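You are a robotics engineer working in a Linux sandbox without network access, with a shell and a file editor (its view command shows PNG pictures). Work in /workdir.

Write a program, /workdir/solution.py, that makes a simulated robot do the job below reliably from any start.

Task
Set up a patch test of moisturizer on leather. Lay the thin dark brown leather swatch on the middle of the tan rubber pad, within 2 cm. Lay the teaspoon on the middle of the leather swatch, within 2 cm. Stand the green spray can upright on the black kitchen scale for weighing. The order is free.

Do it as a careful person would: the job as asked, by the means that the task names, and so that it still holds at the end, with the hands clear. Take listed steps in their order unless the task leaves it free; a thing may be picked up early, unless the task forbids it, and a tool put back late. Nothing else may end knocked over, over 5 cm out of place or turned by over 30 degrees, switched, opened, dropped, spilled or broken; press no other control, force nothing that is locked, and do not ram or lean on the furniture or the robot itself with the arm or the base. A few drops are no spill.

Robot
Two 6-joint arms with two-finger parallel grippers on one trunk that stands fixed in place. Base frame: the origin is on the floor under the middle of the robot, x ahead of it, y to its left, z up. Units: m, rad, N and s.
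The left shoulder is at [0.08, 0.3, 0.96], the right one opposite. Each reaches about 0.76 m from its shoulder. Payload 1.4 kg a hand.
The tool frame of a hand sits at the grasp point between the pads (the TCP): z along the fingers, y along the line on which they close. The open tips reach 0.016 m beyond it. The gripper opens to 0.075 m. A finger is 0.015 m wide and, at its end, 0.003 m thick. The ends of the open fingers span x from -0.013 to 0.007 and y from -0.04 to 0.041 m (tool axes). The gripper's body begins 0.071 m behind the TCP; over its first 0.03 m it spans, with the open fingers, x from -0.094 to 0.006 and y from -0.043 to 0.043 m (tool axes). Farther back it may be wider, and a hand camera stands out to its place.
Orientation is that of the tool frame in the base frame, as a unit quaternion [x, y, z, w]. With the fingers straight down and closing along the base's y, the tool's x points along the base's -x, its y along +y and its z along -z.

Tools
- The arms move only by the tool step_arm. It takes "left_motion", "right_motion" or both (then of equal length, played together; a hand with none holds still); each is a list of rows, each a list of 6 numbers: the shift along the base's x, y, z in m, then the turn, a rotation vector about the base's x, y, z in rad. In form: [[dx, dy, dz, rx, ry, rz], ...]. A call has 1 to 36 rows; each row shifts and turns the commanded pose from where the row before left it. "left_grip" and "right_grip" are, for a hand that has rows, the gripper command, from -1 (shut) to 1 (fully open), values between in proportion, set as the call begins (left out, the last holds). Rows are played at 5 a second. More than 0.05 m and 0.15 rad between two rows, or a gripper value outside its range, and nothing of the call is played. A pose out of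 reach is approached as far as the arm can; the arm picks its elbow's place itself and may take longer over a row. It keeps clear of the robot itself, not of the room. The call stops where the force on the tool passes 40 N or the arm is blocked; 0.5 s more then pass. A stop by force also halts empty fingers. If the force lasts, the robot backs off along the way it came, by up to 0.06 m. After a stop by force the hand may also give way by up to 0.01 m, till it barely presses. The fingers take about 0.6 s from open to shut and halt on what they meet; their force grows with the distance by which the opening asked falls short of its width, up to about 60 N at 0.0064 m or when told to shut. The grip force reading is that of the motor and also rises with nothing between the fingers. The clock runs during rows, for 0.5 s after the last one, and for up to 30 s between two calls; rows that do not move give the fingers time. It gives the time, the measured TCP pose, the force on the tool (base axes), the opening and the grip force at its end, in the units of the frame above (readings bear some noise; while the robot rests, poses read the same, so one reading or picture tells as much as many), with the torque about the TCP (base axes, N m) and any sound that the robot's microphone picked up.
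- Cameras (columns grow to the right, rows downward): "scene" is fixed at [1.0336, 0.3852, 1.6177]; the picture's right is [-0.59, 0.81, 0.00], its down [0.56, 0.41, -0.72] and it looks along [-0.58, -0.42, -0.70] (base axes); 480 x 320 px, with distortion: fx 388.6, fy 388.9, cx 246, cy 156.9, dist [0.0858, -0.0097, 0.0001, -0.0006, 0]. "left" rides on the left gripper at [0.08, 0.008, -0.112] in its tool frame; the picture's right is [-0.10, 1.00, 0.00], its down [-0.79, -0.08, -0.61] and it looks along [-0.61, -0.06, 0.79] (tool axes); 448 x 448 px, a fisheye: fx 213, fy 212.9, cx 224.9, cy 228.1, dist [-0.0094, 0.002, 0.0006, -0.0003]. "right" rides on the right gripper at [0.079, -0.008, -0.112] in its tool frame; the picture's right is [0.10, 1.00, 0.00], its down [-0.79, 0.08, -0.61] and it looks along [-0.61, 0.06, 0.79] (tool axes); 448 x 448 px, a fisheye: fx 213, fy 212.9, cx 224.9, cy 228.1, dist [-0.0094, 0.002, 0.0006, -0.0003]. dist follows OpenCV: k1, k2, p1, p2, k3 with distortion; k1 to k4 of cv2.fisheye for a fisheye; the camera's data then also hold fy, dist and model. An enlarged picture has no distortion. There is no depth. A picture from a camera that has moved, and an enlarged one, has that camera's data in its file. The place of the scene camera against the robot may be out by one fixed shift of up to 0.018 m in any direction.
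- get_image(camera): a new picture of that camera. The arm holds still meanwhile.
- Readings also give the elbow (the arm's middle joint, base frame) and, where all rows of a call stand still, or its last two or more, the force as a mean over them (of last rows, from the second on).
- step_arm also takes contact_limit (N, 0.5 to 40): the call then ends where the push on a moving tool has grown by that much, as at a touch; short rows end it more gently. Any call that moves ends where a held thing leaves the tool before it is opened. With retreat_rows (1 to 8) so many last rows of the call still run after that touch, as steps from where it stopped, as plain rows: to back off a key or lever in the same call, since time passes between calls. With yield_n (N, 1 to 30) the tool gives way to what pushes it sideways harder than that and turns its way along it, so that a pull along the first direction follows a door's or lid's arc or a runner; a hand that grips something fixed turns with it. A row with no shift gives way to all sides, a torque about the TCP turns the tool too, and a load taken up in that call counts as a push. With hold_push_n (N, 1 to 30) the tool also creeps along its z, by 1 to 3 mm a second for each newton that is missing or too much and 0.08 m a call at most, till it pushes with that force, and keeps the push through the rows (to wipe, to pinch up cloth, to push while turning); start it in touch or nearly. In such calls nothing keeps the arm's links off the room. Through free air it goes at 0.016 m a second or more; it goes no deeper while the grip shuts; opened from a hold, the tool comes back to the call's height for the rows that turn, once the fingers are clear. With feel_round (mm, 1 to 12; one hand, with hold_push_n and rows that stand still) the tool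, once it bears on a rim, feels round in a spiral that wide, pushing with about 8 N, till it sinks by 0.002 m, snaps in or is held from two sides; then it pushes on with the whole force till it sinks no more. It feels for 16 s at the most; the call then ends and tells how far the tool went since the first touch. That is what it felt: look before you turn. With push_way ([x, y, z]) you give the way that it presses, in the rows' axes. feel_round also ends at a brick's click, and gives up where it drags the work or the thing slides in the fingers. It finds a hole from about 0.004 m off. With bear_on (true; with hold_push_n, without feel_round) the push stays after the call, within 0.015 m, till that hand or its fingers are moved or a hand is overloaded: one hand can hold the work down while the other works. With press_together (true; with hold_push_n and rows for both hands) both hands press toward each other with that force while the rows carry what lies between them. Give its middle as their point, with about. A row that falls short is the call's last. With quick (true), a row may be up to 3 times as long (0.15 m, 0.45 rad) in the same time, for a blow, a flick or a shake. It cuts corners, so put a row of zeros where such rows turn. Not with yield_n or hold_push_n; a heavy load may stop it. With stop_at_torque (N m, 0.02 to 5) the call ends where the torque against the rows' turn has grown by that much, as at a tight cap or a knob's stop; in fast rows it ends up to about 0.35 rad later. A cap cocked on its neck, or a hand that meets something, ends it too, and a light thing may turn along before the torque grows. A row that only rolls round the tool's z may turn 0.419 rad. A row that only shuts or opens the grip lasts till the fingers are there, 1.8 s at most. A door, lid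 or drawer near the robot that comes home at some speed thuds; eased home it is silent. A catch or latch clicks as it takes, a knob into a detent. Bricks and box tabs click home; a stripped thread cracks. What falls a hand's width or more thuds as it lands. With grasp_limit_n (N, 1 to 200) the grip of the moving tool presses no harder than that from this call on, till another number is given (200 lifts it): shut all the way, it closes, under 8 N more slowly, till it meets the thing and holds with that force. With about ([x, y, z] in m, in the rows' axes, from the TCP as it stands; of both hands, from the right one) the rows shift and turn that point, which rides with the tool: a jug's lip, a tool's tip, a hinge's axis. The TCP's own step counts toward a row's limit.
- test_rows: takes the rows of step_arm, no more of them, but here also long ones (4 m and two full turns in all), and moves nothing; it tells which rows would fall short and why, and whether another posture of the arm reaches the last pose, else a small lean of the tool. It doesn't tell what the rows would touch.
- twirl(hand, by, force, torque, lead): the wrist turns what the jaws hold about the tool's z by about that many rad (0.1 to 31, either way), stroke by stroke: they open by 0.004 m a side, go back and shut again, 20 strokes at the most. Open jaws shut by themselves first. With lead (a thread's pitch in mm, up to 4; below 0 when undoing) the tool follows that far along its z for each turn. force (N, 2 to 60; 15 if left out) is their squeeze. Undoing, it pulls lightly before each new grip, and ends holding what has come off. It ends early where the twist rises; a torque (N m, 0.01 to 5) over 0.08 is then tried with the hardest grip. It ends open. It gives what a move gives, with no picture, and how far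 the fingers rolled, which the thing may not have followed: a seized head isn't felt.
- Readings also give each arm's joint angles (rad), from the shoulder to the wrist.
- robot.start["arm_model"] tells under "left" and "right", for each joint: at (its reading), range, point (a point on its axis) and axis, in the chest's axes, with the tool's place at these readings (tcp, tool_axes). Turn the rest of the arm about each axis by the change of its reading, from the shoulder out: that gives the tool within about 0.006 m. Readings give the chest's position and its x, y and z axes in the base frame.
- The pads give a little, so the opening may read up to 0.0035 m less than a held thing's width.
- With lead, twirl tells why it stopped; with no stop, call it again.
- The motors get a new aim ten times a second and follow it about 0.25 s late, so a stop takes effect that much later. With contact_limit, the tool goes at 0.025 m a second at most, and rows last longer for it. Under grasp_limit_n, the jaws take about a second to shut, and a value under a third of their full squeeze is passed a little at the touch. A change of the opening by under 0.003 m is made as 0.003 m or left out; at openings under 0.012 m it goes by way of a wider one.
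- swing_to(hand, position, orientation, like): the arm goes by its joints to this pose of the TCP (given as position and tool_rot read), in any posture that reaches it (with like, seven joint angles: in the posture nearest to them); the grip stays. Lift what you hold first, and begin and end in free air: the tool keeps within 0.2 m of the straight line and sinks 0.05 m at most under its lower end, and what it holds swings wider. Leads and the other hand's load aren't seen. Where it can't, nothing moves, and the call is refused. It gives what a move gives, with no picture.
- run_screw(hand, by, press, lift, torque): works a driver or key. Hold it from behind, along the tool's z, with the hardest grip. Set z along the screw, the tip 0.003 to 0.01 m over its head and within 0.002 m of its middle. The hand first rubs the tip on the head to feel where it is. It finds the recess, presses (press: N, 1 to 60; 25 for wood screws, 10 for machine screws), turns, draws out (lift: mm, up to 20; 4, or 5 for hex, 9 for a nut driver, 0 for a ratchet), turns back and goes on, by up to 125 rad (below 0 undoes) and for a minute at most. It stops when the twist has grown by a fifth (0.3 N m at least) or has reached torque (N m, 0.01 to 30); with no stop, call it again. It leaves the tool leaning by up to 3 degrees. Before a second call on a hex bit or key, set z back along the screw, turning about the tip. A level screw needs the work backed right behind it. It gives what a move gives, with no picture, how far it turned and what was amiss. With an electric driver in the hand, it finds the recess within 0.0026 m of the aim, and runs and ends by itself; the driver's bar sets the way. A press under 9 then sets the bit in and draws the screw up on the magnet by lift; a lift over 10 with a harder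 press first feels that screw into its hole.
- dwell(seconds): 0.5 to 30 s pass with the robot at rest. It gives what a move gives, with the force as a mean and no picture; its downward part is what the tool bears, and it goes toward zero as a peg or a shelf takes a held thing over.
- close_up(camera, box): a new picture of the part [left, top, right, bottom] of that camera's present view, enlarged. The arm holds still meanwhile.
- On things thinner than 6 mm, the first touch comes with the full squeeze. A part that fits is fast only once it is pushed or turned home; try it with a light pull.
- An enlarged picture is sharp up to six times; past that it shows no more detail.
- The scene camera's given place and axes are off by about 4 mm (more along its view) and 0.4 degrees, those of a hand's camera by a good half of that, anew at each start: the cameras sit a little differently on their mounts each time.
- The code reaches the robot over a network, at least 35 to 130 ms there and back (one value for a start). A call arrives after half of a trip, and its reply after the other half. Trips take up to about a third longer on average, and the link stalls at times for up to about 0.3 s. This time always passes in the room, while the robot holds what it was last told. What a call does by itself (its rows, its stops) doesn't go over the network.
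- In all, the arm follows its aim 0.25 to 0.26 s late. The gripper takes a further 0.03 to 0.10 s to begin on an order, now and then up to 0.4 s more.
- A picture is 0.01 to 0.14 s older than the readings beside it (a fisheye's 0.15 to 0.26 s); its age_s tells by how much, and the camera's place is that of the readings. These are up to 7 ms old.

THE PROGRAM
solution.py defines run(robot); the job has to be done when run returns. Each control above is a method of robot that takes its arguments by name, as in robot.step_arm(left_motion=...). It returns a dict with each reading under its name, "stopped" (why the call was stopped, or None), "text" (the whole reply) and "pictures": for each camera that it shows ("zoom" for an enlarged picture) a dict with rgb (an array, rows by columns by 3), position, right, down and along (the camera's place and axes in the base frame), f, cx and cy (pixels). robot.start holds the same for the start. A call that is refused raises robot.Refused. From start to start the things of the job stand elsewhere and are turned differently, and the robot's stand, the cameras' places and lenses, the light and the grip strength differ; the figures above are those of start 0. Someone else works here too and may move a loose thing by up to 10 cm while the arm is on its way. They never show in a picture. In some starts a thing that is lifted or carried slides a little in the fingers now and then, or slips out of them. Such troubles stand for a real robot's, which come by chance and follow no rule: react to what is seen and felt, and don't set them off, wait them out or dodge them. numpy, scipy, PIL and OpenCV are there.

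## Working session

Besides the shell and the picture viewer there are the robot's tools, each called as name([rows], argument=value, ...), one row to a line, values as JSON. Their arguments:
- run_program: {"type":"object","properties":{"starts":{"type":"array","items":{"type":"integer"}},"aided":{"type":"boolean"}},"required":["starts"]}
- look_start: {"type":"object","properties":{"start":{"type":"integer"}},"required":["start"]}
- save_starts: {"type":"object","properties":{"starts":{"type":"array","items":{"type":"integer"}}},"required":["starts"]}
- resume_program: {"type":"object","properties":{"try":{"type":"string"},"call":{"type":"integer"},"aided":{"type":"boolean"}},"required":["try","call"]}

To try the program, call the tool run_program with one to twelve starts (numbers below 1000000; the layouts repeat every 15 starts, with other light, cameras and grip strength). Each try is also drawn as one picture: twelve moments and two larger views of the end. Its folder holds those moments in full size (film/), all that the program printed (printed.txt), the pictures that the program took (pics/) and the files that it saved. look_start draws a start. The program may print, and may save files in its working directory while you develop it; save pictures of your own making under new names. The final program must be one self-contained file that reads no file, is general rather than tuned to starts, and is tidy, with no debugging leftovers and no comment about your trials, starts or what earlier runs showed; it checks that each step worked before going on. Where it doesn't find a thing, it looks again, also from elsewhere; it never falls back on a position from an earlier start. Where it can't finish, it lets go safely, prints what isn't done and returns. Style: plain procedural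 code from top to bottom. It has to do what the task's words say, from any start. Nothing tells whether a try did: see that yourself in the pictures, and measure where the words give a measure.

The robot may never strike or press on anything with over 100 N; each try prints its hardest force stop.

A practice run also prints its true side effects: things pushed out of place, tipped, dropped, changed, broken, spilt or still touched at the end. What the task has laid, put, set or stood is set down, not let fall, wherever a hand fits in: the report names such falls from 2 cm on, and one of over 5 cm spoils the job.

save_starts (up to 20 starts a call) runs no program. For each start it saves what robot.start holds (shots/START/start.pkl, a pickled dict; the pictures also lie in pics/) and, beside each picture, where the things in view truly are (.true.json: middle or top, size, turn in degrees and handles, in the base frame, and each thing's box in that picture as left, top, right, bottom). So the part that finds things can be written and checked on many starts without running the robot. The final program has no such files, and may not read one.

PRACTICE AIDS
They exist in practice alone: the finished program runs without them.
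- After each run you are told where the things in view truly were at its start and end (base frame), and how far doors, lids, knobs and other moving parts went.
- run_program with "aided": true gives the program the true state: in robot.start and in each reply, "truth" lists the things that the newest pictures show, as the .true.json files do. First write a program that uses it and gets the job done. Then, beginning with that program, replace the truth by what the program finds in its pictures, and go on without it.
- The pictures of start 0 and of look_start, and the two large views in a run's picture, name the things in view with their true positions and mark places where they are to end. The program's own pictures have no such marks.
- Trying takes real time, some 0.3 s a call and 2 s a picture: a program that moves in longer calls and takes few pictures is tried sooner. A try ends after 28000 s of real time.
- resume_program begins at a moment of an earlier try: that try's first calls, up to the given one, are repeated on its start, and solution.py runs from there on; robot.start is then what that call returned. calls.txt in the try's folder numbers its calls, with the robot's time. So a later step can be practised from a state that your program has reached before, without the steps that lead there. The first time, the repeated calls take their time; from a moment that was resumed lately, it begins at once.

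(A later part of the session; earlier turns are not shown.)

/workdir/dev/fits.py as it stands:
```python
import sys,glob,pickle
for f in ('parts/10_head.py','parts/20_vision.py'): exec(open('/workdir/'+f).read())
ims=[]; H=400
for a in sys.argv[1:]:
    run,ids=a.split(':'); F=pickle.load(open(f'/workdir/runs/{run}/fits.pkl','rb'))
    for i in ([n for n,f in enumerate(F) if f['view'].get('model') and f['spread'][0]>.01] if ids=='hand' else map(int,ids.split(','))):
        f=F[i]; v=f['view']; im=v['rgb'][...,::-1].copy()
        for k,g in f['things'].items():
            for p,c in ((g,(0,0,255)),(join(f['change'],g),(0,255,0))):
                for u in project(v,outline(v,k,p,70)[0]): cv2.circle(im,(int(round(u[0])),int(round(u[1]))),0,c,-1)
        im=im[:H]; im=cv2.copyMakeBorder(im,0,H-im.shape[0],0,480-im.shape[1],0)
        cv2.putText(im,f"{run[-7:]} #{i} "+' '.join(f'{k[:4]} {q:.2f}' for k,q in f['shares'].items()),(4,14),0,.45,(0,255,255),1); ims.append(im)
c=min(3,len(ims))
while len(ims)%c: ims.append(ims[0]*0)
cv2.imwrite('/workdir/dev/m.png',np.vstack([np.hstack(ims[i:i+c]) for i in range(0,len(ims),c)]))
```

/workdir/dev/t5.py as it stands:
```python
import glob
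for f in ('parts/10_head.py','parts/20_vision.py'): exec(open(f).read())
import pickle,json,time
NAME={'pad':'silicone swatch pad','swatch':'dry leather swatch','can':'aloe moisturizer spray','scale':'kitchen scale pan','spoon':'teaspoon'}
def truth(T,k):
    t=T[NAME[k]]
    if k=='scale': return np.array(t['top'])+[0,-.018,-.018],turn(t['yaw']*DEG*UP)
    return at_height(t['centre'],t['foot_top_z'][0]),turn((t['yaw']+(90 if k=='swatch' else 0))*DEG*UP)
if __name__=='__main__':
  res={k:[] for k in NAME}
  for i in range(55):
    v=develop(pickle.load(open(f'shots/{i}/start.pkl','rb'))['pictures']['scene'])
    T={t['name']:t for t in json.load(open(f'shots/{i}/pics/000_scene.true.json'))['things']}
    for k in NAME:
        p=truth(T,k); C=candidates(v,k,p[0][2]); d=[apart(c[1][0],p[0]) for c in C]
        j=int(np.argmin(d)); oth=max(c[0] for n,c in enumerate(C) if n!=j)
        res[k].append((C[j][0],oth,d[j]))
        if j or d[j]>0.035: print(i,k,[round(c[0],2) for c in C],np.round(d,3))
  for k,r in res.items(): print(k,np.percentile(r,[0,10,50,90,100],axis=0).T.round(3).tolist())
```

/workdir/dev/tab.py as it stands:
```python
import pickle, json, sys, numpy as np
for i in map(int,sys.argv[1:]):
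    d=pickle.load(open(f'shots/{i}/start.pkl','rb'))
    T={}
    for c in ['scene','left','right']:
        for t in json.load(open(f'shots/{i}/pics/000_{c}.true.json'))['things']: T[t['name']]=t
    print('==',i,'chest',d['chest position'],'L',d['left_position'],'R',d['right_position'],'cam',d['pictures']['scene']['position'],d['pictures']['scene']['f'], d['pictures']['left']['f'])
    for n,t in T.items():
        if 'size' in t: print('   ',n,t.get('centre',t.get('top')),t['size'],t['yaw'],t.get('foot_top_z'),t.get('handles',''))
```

View /workdir/runs/008_start0/film.png

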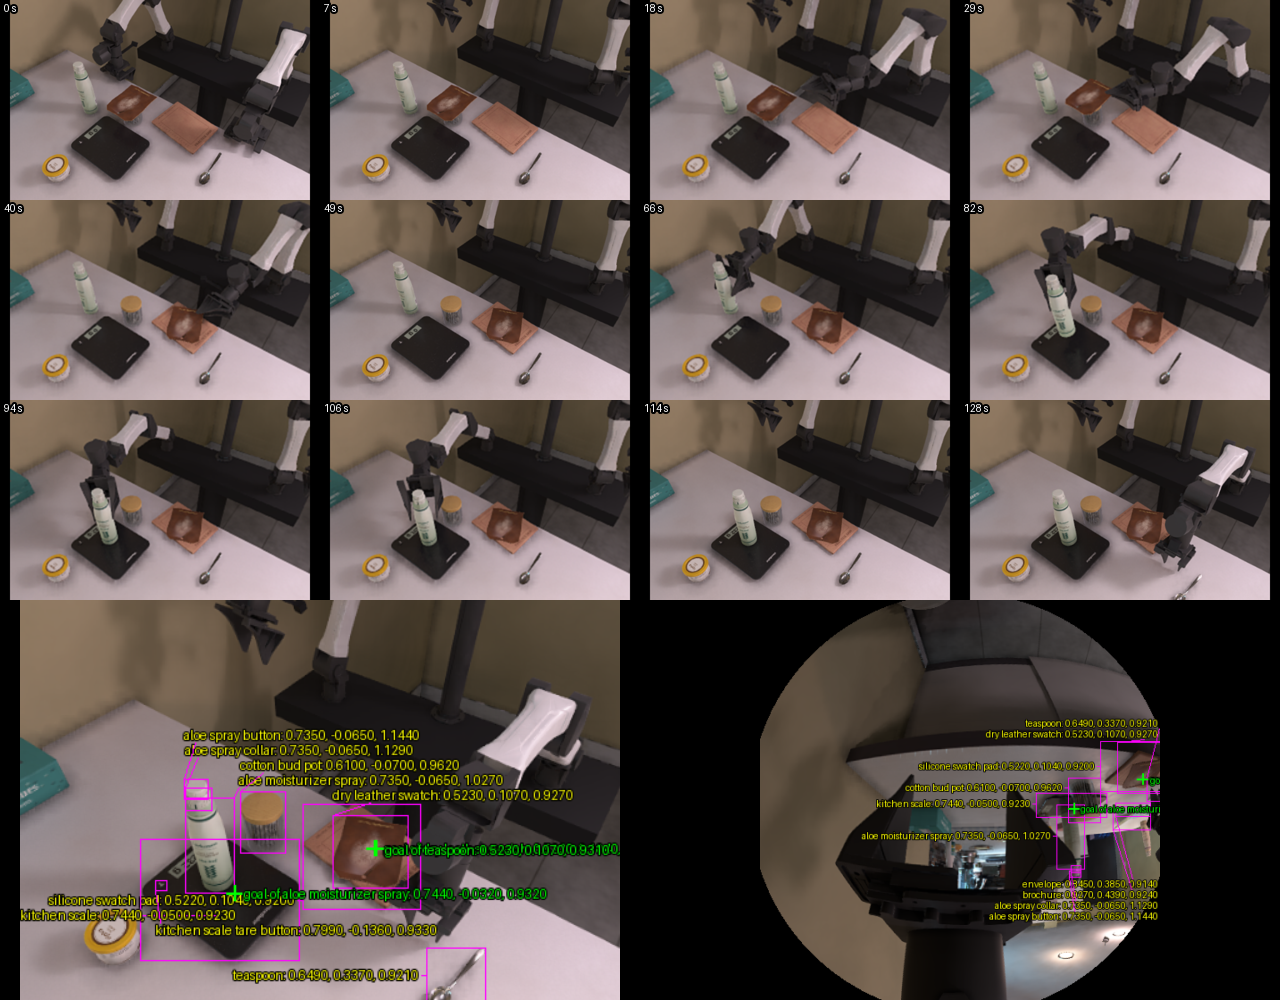

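```bash
cd /workdir; cat dev/t8.py; python3 dev/tab.py $(seq 0 14); python3 dev/t8.py
```

```text
import sys; sys.path.insert(0,'dev')
from t5 import *
for f in ('parts/30_arm.py','parts/40_plan.py'): exec(open(f).read())
np.set_printoptions(precision=3,suppress=True,linewidth=150)
def setq(h,q):
    p=posture(h,np.array(q))[0]; reading[h+'_position']=p[0]; reading[h+'_tool_rot']=Rotation.from_matrix(p[1]).as_quat(); reading[h+'_joint angles']=[0]*7
for i in range(15):
    T={t['name']:t for t in json.load(open(f'shots/{i}/pics/000_scene.true.json'))['things']}
    for h in BASE: bias[h]=(np.zeros(3),np.eye(3)); setq(h,[0.5 if h=='left' else -0.2,-0.35,1.75,1.2,0,0])
    for k in NAME: world[k]=truth(T,k)
    world['pot']=(at_height(world['swatch'][0],TABLE),np.eye(3)); t0=time.time(); s=f'{i}: '
    try:
        h,g=plan_swatch_grip(); w,y=plan_swatch_laying(h,inverse(g)); P=swatch_laying(inverse(g),y)[0]
        s+=f"sw {h} {g[0][:2]} yaw {heading(g[1][:,2])/DEG:.0f} cam{'L' if np.cross(g[1][:,2],g[1][:,0])[2]>0 else 'R'} lay {heading(P[1][:,2])/DEG:.0f} w{w:.3f} |"
        world['swatch']=(at_height(world['pad'][0],PAD_TOP),turn(y*UP))
        h,g=plan_can_grip(); w,P=plan_can_standing(h,inverse(g)); G=join(world['can'],g)
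        s+=f" can {h} yaw {heading(G[1][:,2])/DEG:.0f} pitch {-np.arcsin(G[1][2,2])/DEG:.0f} put {(P[0]-scale_pan())[:2]} {heading(P[1][:,2])/DEG:.0f} w{w:.3f} room {room(h,[P,moved(P,.025*UP)],obstacles(h,('can','scale')),OPEN):.3f}|"
        world['can']=join(P,inverse(g))
        h,g=plan_spoon_grip(); w,P=plan_spoon_laying(h,inverse(g))
        s+=f" spoon {h} pitch {-np.arcsin(g[1][2,2])/DEG:.0f} put {heading(P[1][:,2])/DEG:.0f} w{w:.3f}"
    except Setback as e: s+=str(e)
    print(s,f'{time.time()-t0:.1f}s')
== 0 chest [0.0, 0.0001, 0.9601] L [0.3982, 0.3031, 0.886] R [0.3974, -0.3021, 0.8851] cam [1.0336 0.3852 1.6177] 388.6 213.0
    dry leather swatch [0.61, -0.07, 1.01] [0.122, 0.152, 0.002] -90.0 [1.009, 1.011] 
    silicone swatch pad [0.522, 0.104, 0.92] [0.15, 0.2, 0.012] 172.0 [0.914, 0.926] 
    teaspoon [0.616, 0.264, 0.921] [0.14, 0.029, 0.014] 0.0 [0.914, 0.928] [[0.597, 0.264, 0.921]]
    aloe moisturizer spray [0.666, -0.235, 1.009] [0.052, 0.052, 0.191] 87.0 [0.914, 1.105] 
    kitchen scale pan [0.744, -0.032, 0.932] [0.146, 0.14] 0.0 None 
    cotton bud pot [0.61, -0.07, 0.961] [0.074, 0.074, 0.095] -90.0 [0.914, 1.009] 
    kitchen scale [0.744, -0.05, 0.923] [0.17, 0.22, 0.018] 0.0 [0.914, 0.932] 
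== 1 chest [0.0002, -0.0001, 0.9601] L [0.3964, 0.303, 0.8866] R [0.3968, -0.3027, 0.8859] cam [1.2184 0.4292 1.5269] 411.8 213.0
    dry leather swatch [0.61, -0.17, 1.01] [0.122, 0.152, 0.002] -90.0 [1.009, 1.011] 
    silicone swatch pad [0.549, 0.004, 0.92] [0.15, 0.2, 0.012] -38.0 [0.914, 0.926] 
    teaspoon [0.533, 0.32, 0.921] [0.14, 0.029, 0.014] 0.0 [0.914, 0.928] [[0.514, 0.32, 0.921]]
    aloe moisturizer spray [0.683, -0.366, 1.009] [0.052, 0.052, 0.191] 10.0 [0.914, 1.105] 
    kitchen scale pan [0.782, -0.132, 0.932] [0.146, 0.14] 0.0 None 
    cotton bud pot [0.61, -0.17, 0.961] [0.074, 0.074, 0.095] -90.0 [0.914, 1.009] 
    kitchen scale [0.782, -0.15, 0.923] [0.17, 0.22, 0.018] 0.0 [0.914, 0.932] 
== 2 chest [0.0, -0.0001, 0.96] L [0.3059, 0.3007, 1.0331] R [0.2369, -0.4632, 1.0344] cam [1.2192 0.6795 1.7402] 427.6 213.0
    dry leather swatch [0.46, -0.12, 1.01] [0.122, 0.152, 0.002] -90.0 [1.009, 1.011] 
    silicone swatch pad [0.466, 0.029, 0.92] [0.15, 0.2, 0.012] 97.0 [0.914, 0.926] 
    teaspoon [0.442, 0.189, 0.921] [0.14, 0.029, 0.014] 0.0 [0.914, 0.928] [[0.423, 0.189, 0.921]]
    aloe moisturizer spray [0.473, -0.283, 1.009] [0.052, 0.052, 0.191] -141.0 [0.914, 1.105] 
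    kitchen scale pan [0.68, -0.135, 0.932] [0.146, 0.14] 0.0 None 
    cotton bud pot [0.46, -0.12, 0.961] [0.074, 0.074, 0.095] -90.0 [0.914, 1.009] 
== 3 chest [-0.0, 0.0, 0.9599] L [0.3975, 0.2973, 0.8853] R [0.3057, -0.3003, 0.8845] cam [0.1578 0.4371 1.8048] 340.0 213.0
    dry leather swatch [0.61, -0.07, 1.01] [0.122, 0.152, 0.002] -90.0 [1.009, 1.011] 
    silicone swatch pad [0.54, 0.117, 0.92] [0.15, 0.2, 0.012] -82.0 [0.914, 0.926] 
    teaspoon [0.561, 0.407, 0.921] [0.14, 0.029, 0.014] 0.0 [0.914, 0.928] [[0.542, 0.407, 0.921]]
    aloe moisturizer spray [0.561, -0.272, 1.009] [0.052, 0.052, 0.191] 38.0 [0.914, 1.105] 
    kitchen scale pan [0.751, -0.032, 0.932] [0.146, 0.14] 0.0 None 
    cotton bud pot [0.61, -0.07, 0.961] [0.074, 0.074, 0.095] -90.0 [0.914, 1.009] 
== 4 chest [0.0001, -0.0001, 0.9601] L [0.3058, 0.3022, 1.0334] R [0.2366, -0.463, 1.0344] cam [0.974  0.7553 1.8894] 427.6 213.0
    dry leather swatch [0.46, -0.12, 1.01] [0.122, 0.152, 0.002] -90.0 [1.009, 1.011] 
    silicone swatch pad [0.429, 0.117, 0.92] [0.15, 0.2, 0.012] -73.0 [0.914, 0.926] 
    teaspoon [0.523, 0.321, 0.921] [0.14, 0.029, 0.014] 0.0 [0.914, 0.928] [[0.504, 0.321, 0.921]]
    aloe moisturizer spray [0.449, -0.313, 1.009] [0.052, 0.052, 0.191] -124.0 [0.914, 1.105] 
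    kitchen scale pan [0.68, -0.105, 0.932] [0.146, 0.14] 0.0 None 
    cotton bud pot [0.46, -0.12, 0.961] [0.074, 0.074, 0.095] -90.0 [0.914, 1.009] 
== 5 chest [0.0002, -0.0001, 0.9601] L [0.3063, 0.3027, 1.0334] R [0.2362, -0.4626, 1.0346] cam [0.8716 0.4113 1.7627] 387.2 213.0
    dry leather swatch [0.46, -0.12, 1.01] [0.122, 0.152, 0.002] -90.0 [1.009, 1.011] 
    silicone swatch pad [0.384, 0.105, 0.92] [0.15, 0.2, 0.012] -99.0 [0.914, 0.926] 
    teaspoon [0.438, 0.38, 0.921] [0.14, 0.029, 0.014] 0.0 [0.914, 0.928] [[0.419, 0.38, 0.921]]
    aloe moisturizer spray [0.522, -0.343, 1.009] [0.052, 0.052, 0.191] -174.0 [0.914, 1.105] 
    kitchen scale pan [0.646, -0.082, 0.932] [0.146, 0.14] 0.0 None 
    cotton bud pot [0.46, -0.12, 0.961] [0.074, 0.074, 0.095] -90.0 [0.914, 1.009] 
== 6 chest [-0.0001, -0.0001, 0.9599] L [0.2367, 0.4628, 1.0346] R [0.2376, -0.4641, 1.0349] cam [0.9445 0.8008 2.0309] 427.6 213.0
    dry leather swatch [0.46, -0.12, 1.01] [0.122, 0.152, 0.002] -90.0 [1.009, 1.011] 
    silicone swatch pad [0.438, 0.092, 0.92] [0.15, 0.2, 0.012] 22.0 [0.914, 0.926] 
    teaspoon [0.449, 0.321, 0.921] [0.14, 0.029, 0.014] 0.0 [0.914, 0.928] [[0.43, 0.321, 0.921]]
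    aloe moisturizer spray [0.462, -0.291, 1.009] [0.052, 0.052, 0.191] 63.0 [0.914, 1.105] 
    kitchen scale pan [0.714, -0.082, 0.932] [0.146, 0.14] 0.0 None 
    cotton bud pot [0.46, -0.12, 0.961] [0.074, 0.074, 0.095] -90.0 [0.914, 1.009] 
== 7 chest [-0.0001, -0.0001, 0.9602] L [0.3974, 0.3005, 0.8874] R [0.3983, -0.3002, 0.886] cam [ 1.4029 -0.1571  1.5114] 422.4 213.0
    dry leather swatch [0.61, -0.27, 1.01] [0.122, 0.152, 0.002] -90.0 [1.009, 1.011] 
    silicone swatch pad [0.549, -0.07, 0.92] [0.15, 0.2, 0.012] 80.0 [0.914, 0.926] 
    teaspoon [0.561, 0.15, 0.921] [0.14, 0.029, 0.014] 0.0 [0.914, 0.928] [[0.542, 0.15, 0.921]]
    aloe moisturizer spray [0.612, -0.43, 1.009] [0.052, 0.052, 0.191] 142.0 [0.914, 1.105] 
    kitchen scale pan [0.83, -0.186, 0.932] [0.146, 0.14] 0.0 None 
    cotton bud pot [0.61, -0.27, 0.961] [0.074, 0.074, 0.095] -90.0 [0.914, 1.009] 
    kitchen scale [0.83, -0.204, 0.923] [0.17, 0.22, 0.018] 0.0 [0.914, 0.932] 
== 8 chest [0.0002, 0.0001, 0.96] L [0.3976, 0.3032, 0.8868] R [0.3978, -0.3015, 0.8852] cam [0.9407 0.6274 1.5444] 380.0 213.0
    dry leather swatch [0.61, -0.17, 1.01] [0.122, 0.152, 0.002] -90.0 [1.009, 1.011] 
    silicone swatch pad [0.558, 0.035, 0.92] [0.15, 0.2, 0.012] 111.0 [0.914, 0.926] 
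    teaspoon [0.609, 0.298, 0.921] [0.14, 0.029, 0.014] 0.0 [0.914, 0.928] [[0.59, 0.298, 0.921]]
    aloe moisturizer spray [0.57, -0.382, 1.009] [0.052, 0.052, 0.191] 98.0 [0.914, 1.105] 
    kitchen scale pan [0.83, -0.163, 0.932] [0.146, 0.14] 0.0 None 
    cotton bud pot [0.61, -0.17, 0.961] [0.074, 0.074, 0.095] -90.0 [0.914, 1.009] 
== 9 chest [-0.0001, -0.0001, 0.9601] L [0.2923, 0.3777, 0.8845] R [0.2921, -0.3757, 0.8842] cam [1.1987 0.4447 1.5812] 427.6 213.0
    dry leather swatch [0.51, -0.07, 1.01] [0.122, 0.152, 0.002] -90.0 [1.009, 1.011] 
    silicone swatch pad [0.512, 0.235, 0.92] [0.15, 0.2, 0.012] -67.0 [0.914, 0.926] 
    teaspoon [0.44, 0.449, 0.921] [0.14, 0.029, 0.014] 0.0 [0.914, 0.928] [[0.421, 0.449, 0.921]]
    aloe moisturizer spray [0.569, -0.302, 1.009] [0.052, 0.052, 0.191] -76.0 [0.914, 1.105] 
    kitchen scale pan [0.73, 0.011, 0.932] [0.146, 0.14] 0.0 None 
    cotton bud pot [0.51, -0.07, 0.961] [0.074, 0.074, 0.095] -90.0 [0.914, 1.009] 
== 10 chest [-0.0, 0.0001, 0.96] L [0.3967, 0.2981, 0.8859] R [0.3978, -0.3031, 0.8854] cam [0.8228 0.6398 1.5243] 427.6 213.0
    dry leather swatch [0.61, -0.07, 1.01] [0.122, 0.152, 0.002] -90.0 [1.009, 1.011] 
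    silicone swatch pad [0.528, 0.122, 0.92] [0.15, 0.2, 0.012] 93.0 [0.914, 0.926] 
    teaspoon [0.522, 0.234, 0.921] [0.14, 0.029, 0.014] 0.0 [0.914, 0.928] [[0.503, 0.234, 0.921]]
    aloe moisturizer spray [0.688, -0.257, 1.009] [0.052, 0.052, 0.191] 15.0 [0.914, 1.105] 
    kitchen scale pan [0.764, -0.032, 0.932] [0.146, 0.14] 0.0 None 
    cotton bud pot [0.61, -0.07, 0.961] [0.074, 0.074, 0.095] -90.0 [0.914, 1.009] 
    kitchen scale [0.764, -0.05, 0.923] [0.17, 0.22, 0.018] 0.0 [0.914, 0.932] 
== 11 chest [-0.0001, -0.0, 0.9602] L [0.3967, 0.2974, 0.8853] R [0.3069, -0.3005, 0.8848] cam [ 0.5479 -0.6002  1.7315] 382.7 213.0
    dry leather swatch [0.61, -0.17, 1.01] [0.122, 0.152, 0.002] -90.0 [1.009, 1.011] 
    silicone swatch pad [0.552, 0.13, 0.92] [0.15, 0.2, 0.012] 92.0 [0.914, 0.926] 
    teaspoon [0.526, 0.309, 0.921] [0.14, 0.029, 0.014] 0.0 [0.914, 0.928] [[0.507, 0.309, 0.921]]
    aloe moisturizer spray [0.559, -0.279, 1.009] [0.052, 0.052, 0.191] 1.0 [0.914, 1.105] 
    kitchen scale pan [0.796, -0.132, 0.932] [0.146, 0.14] 0.0 None 
    cotton bud pot [0.61, -0.17, 0.961] [0.074, 0.074, 0.095] -90.0 [0.914, 1.009] 
== 12 chest [-0.0001, 0.0001, 0.96] L [0.3981, 0.2976, 0.8854] R [0.3956, -0.2997, 0.8845] cam [0.9275 0.4692 1.7347] 344.7 213.0
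    dry leather swatch [0.61, -0.07, 1.01] [0.122, 0.152, 0.002] -90.0 [1.009, 1.011] 
    silicone swatch pad [0.54, 0.207, 0.92] [0.15, 0.2, 0.012] 152.0 [0.914, 0.926] 
    teaspoon [0.588, 0.42, 0.921] [0.14, 0.029, 0.014] 0.0 [0.914, 0.928] [[0.569, 0.42, 0.921]]
    aloe moisturizer spray [0.646, -0.329, 1.009] [0.052, 0.052, 0.191] 152.0 [0.914, 1.105] 
    kitchen scale pan [0.761, -0.032, 0.932] [0.146, 0.14] 0.0 None 
    cotton bud pot [0.61, -0.07, 0.961] [0.074, 0.074, 0.095] -90.0 [0.914, 1.009] 
    kitchen scale [0.761, -0.05, 0.923] [0.17, 0.22, 0.018] 0.0 [0.914, 0.932] 
== 13 chest [-0.0001, -0.0001, 0.9599] L [0.3056, 0.3014, 1.0328] R [0.2384, -0.4618, 1.0342] cam [0.0653 0.4374 1.7694] 329.5 213.0
    dry leather swatch [0.46, -0.07, 1.01] [0.122, 0.152, 0.002] -90.0 [1.009, 1.011] 
    silicone swatch pad [0.455, 0.137, 0.92] [0.15, 0.2, 0.012] 102.0 [0.914, 0.926] 
    teaspoon [0.459, 0.371, 0.921] [0.14, 0.029, 0.014] 0.0 [0.914, 0.928] [[0.44, 0.371, 0.921]]
    aloe moisturizer spray [0.41, -0.192, 1.009] [0.052, 0.052, 0.191] -149.0 [0.914, 1.105] 
    kitchen scale pan [0.68, -0.065, 0.932] [0.146, 0.14] 0.0 None 
    cotton bud pot [0.46, -0.07, 0.961] [0.074, 0.074, 0.095] -90.0 [0.914, 1.009] 
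== 14 chest [-0.0002, -0.0001, 0.96] L [0.3056, 0.2999, 1.032] R [0.237, -0.4642, 1.0344] cam [0.874  0.5072 1.6129] 421.4 213.0
    dry leather swatch [0.46, -0.22, 1.01] [0.122, 0.152, 0.002] -90.0 [1.009, 1.011] 
    silicone swatch pad [0.466, -0.006, 0.92] [0.15, 0.2, 0.012] 126.0 [0.914, 0.926] 
    teaspoon [0.483, 0.19, 0.921] [0.14, 0.029, 0.014] 0.0 [0.914, 0.928] [[0.464, 0.19, 0.921]]
    aloe moisturizer spray [0.444, -0.46, 1.009] [0.052, 0.052, 0.191] 70.0 [0.914, 1.105] 
    kitchen scale pan [0.68, -0.231, 0.932] [0.146, 0.14] 0.0 None 
    cotton bud pot [0.46, -0.22, 0.961] [0.074, 0.074, 0.095] -90.0 [0.914, 1.009] 
0: sw left [-0.061  0.041] yaw -34 camR lay -13 w0.021 | can right yaw 6 pitch 4 put [-0.01  -0.032] 42 w0.016 room 0.027| spoon left pitch 60 put -10 w0.024 0.8s
1: sw left [-0.057  0.049] yaw -41 camR lay -21 w0.022 | can right yaw -6 pitch 4 put [-0.03  -0.016] 42 w0.014 room 0.025| spoon left pitch 55 put -10 w0.024 0.7s
2: sw left [-0.061  0.045] yaw -36 camR lay -24 w0.023 | can right yaw 2 pitch 16 put [0. 0.] 15 w0.025 room 0.047| spoon left pitch 65 put -10 w0.024 1.8s
3: sw right [-0.061 -0.039] yaw 33 camR lay 41 w0.024 | can right yaw 3 pitch 4 put [-0.01  -0.032] 42 w0.016 room 0.028| spoon left pitch 65 put -20 w0.025 0.7s
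4: sw left [-0.061  0.045] yaw -36 camR lay -36 w0.021 | can left yaw -58 pitch 4 put [-0.01  0.  ] -34 w0.024 room 0.043| spoon left pitch 70 put -30 w0.025 1.8s
5: sw right [-0.052 -0.05 ] yaw 44 camL lay 41 w0.023 | can right yaw -5 pitch 16 put [0. 0.] 35 w0.023 room 0.031| spoon left pitch 70 put -30 w0.025 1.6s
6: sw left [-0.061  0.045] yaw -36 camR lay -39 w0.019 | can right yaw 1 pitch 4 put [0. 0.] 18 w0.025 room 0.043| spoon left pitch 70 put -30 w0.025 1.6s
7: sw left [-0.061  0.044] yaw -36 camR lay -37 w0.023 | can right yaw -13 pitch -0 put [-0.04  0.  ] 1 w0.014 room 0.035| spoon left pitch 50 put -30 w0.025 0.4s
8: sw left [-0.057  0.049] yaw -41 camR lay -18 w0.024 | can right yaw -9 pitch -0 put [-0.04  -0.016] 24 w0.011 room 0.024| spoon left pitch 55 put -10 w0.024 0.4s
9: sw left [-0.06   0.049] yaw -39 camL lay -18 w0.024 | can right yaw -0 pitch 4 put [-0.01  0.  ] 40 w0.022 room 0.028| spoon left pitch 70 put 0 w0.025 0.8s
10: sw left [-0.061  0.041] yaw -34 camL lay -31 w0.024 | can right yaw 4 pitch 4 put [-0.03  -0.032] 42 w0.011 room 0.027| spoon left pitch 65 put -20 w0.025 0.6s
11: sw left [-0.057  0.049] yaw -41 camL lay -29 w0.023 | can right yaw 2 pitch 4 put [-0.03  -0.032] 33 w0.011 room 0.027| spoon left pitch 65 put -20 w0.025 0.6s
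12: sw left [-0.061  0.041] yaw -34 camR lay -1 w0.022 | can right yaw -3 pitch 4 put [-0.02  -0.032] 42 w0.014 room 0.028| spoon left pitch 60 put 10 w0.024 0.6s
13: sw left [-0.053  0.049] yaw -43 camR lay -32 w0.022 | can left yaw -55 pitch 4 put [0. 0.] -30 w0.025 room 0.043| spoon left pitch 70 put -20 w0.025 2.1s
14: sw left [-0.053  0.049] yaw -42 camR lay -27 w0.023 | can right yaw -23 pitch 16 put [0.01 0.  ] 14 w0.024 room 0.053| spoon left pitch 65 put -10 w0.024 1.6s
```

```bash
cd /workdir; cat dev/mont.py; python3 dev/mont.py dev/m.png 4 0.8 $(for i in 0 1 2 3 4 5 6 7 8 9 10 11 12 13 14; do echo shots/$i/pics/000_scene.png; done)
```

```text
import sys, cv2, numpy as np
# usage: mont.py out cols scale files...
out,cols,sc=sys.argv[1],int(sys.argv[2]),float(sys.argv[3])
ims=[cv2.imread(f) for f in sys.argv[4:]]
H=max(i.shape[0] for i in ims);W=max(i.shape[1] for i in ims)
rows=(len(ims)+cols-1)//cols
M=np.zeros((rows*H,cols*W,3),np.uint8)
for k,i in enumerate(ims):
    M[k//cols*H:k//cols*H+i.shape[0],k%cols*W:k%cols*W+i.shape[1]]=i
    cv2.putText(M,sys.argv[4+k].split('/')[-1][:-4],(k%cols*W+4,k//cols*H+14),0,0.45,(0,255,255),1)
cv2.imwrite(out,cv2.resize(M,None,fx=sc,fy=sc,interpolation=cv2.INTER_AREA if sc<1 else cv2.INTER_CUBIC))
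```

View /workdir/dev/m.png

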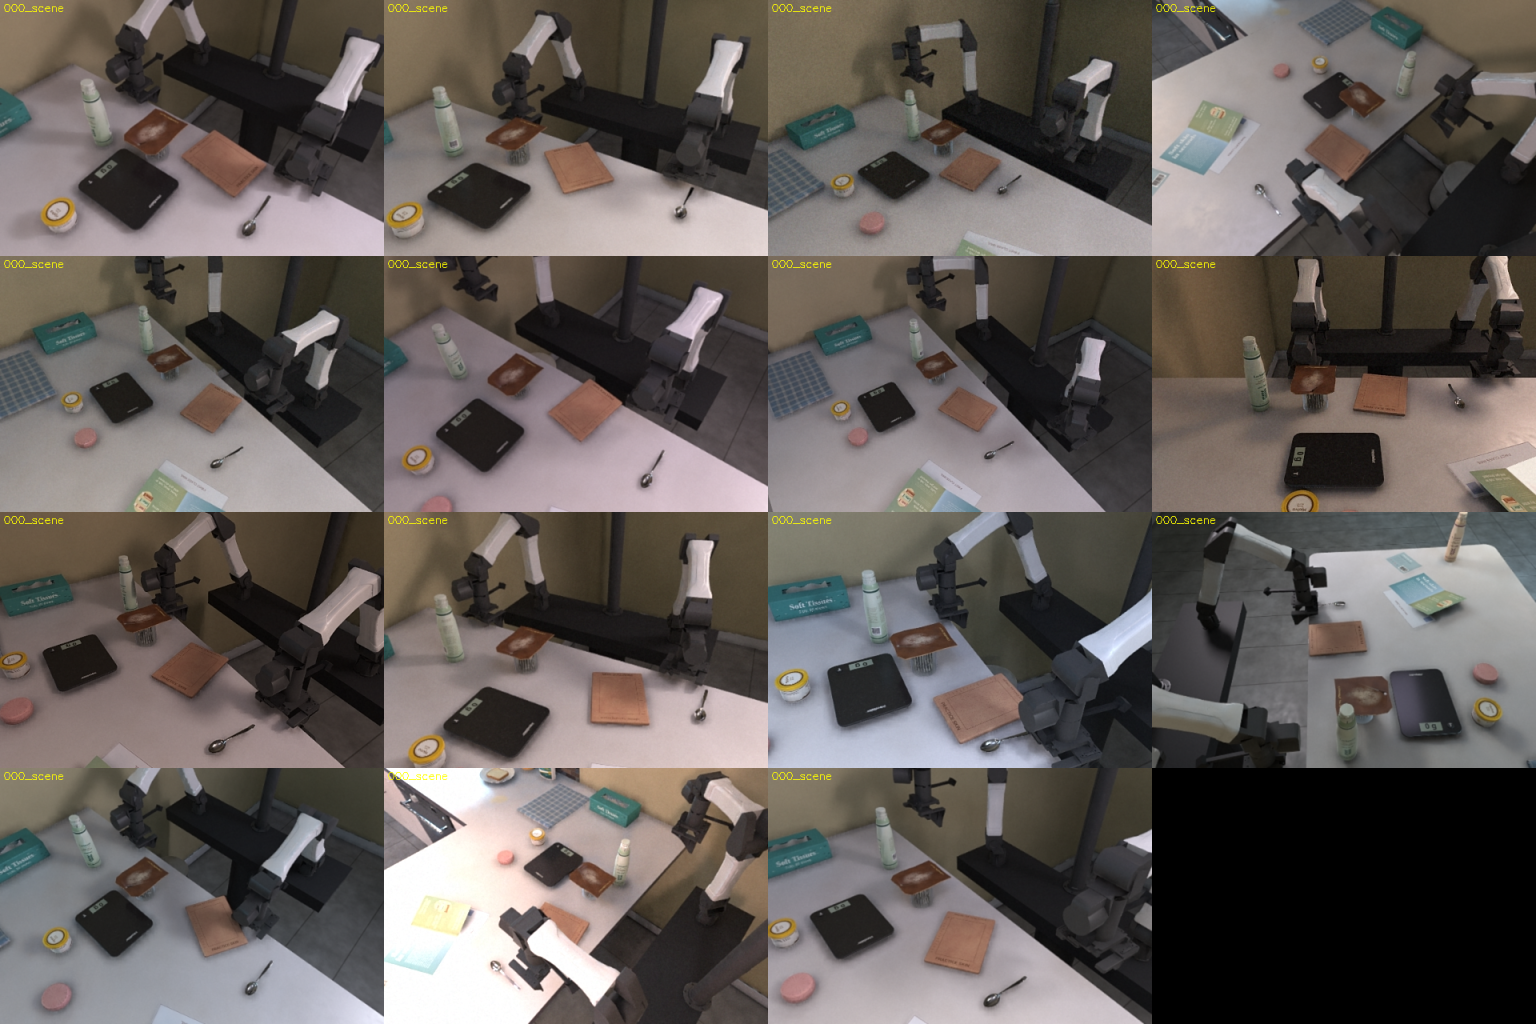

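```bash
cd /workdir; python3 dev/fits.py 008_start0:15,17,28,30,32,35,43,45; ls runs/008_start0/pics | grep right.png; cp dev/m.png dev/m0.png; python3 dev/mont.py dev/m1.png 2 1 $(ls runs/008_start0/pics/*_right.png | tail -1) $(ls runs/008_start0/pics/*_left.png | tail -1)
```

```text
000_right.png
054_right.png
058_right.png
065_right.png
080_right.png
```

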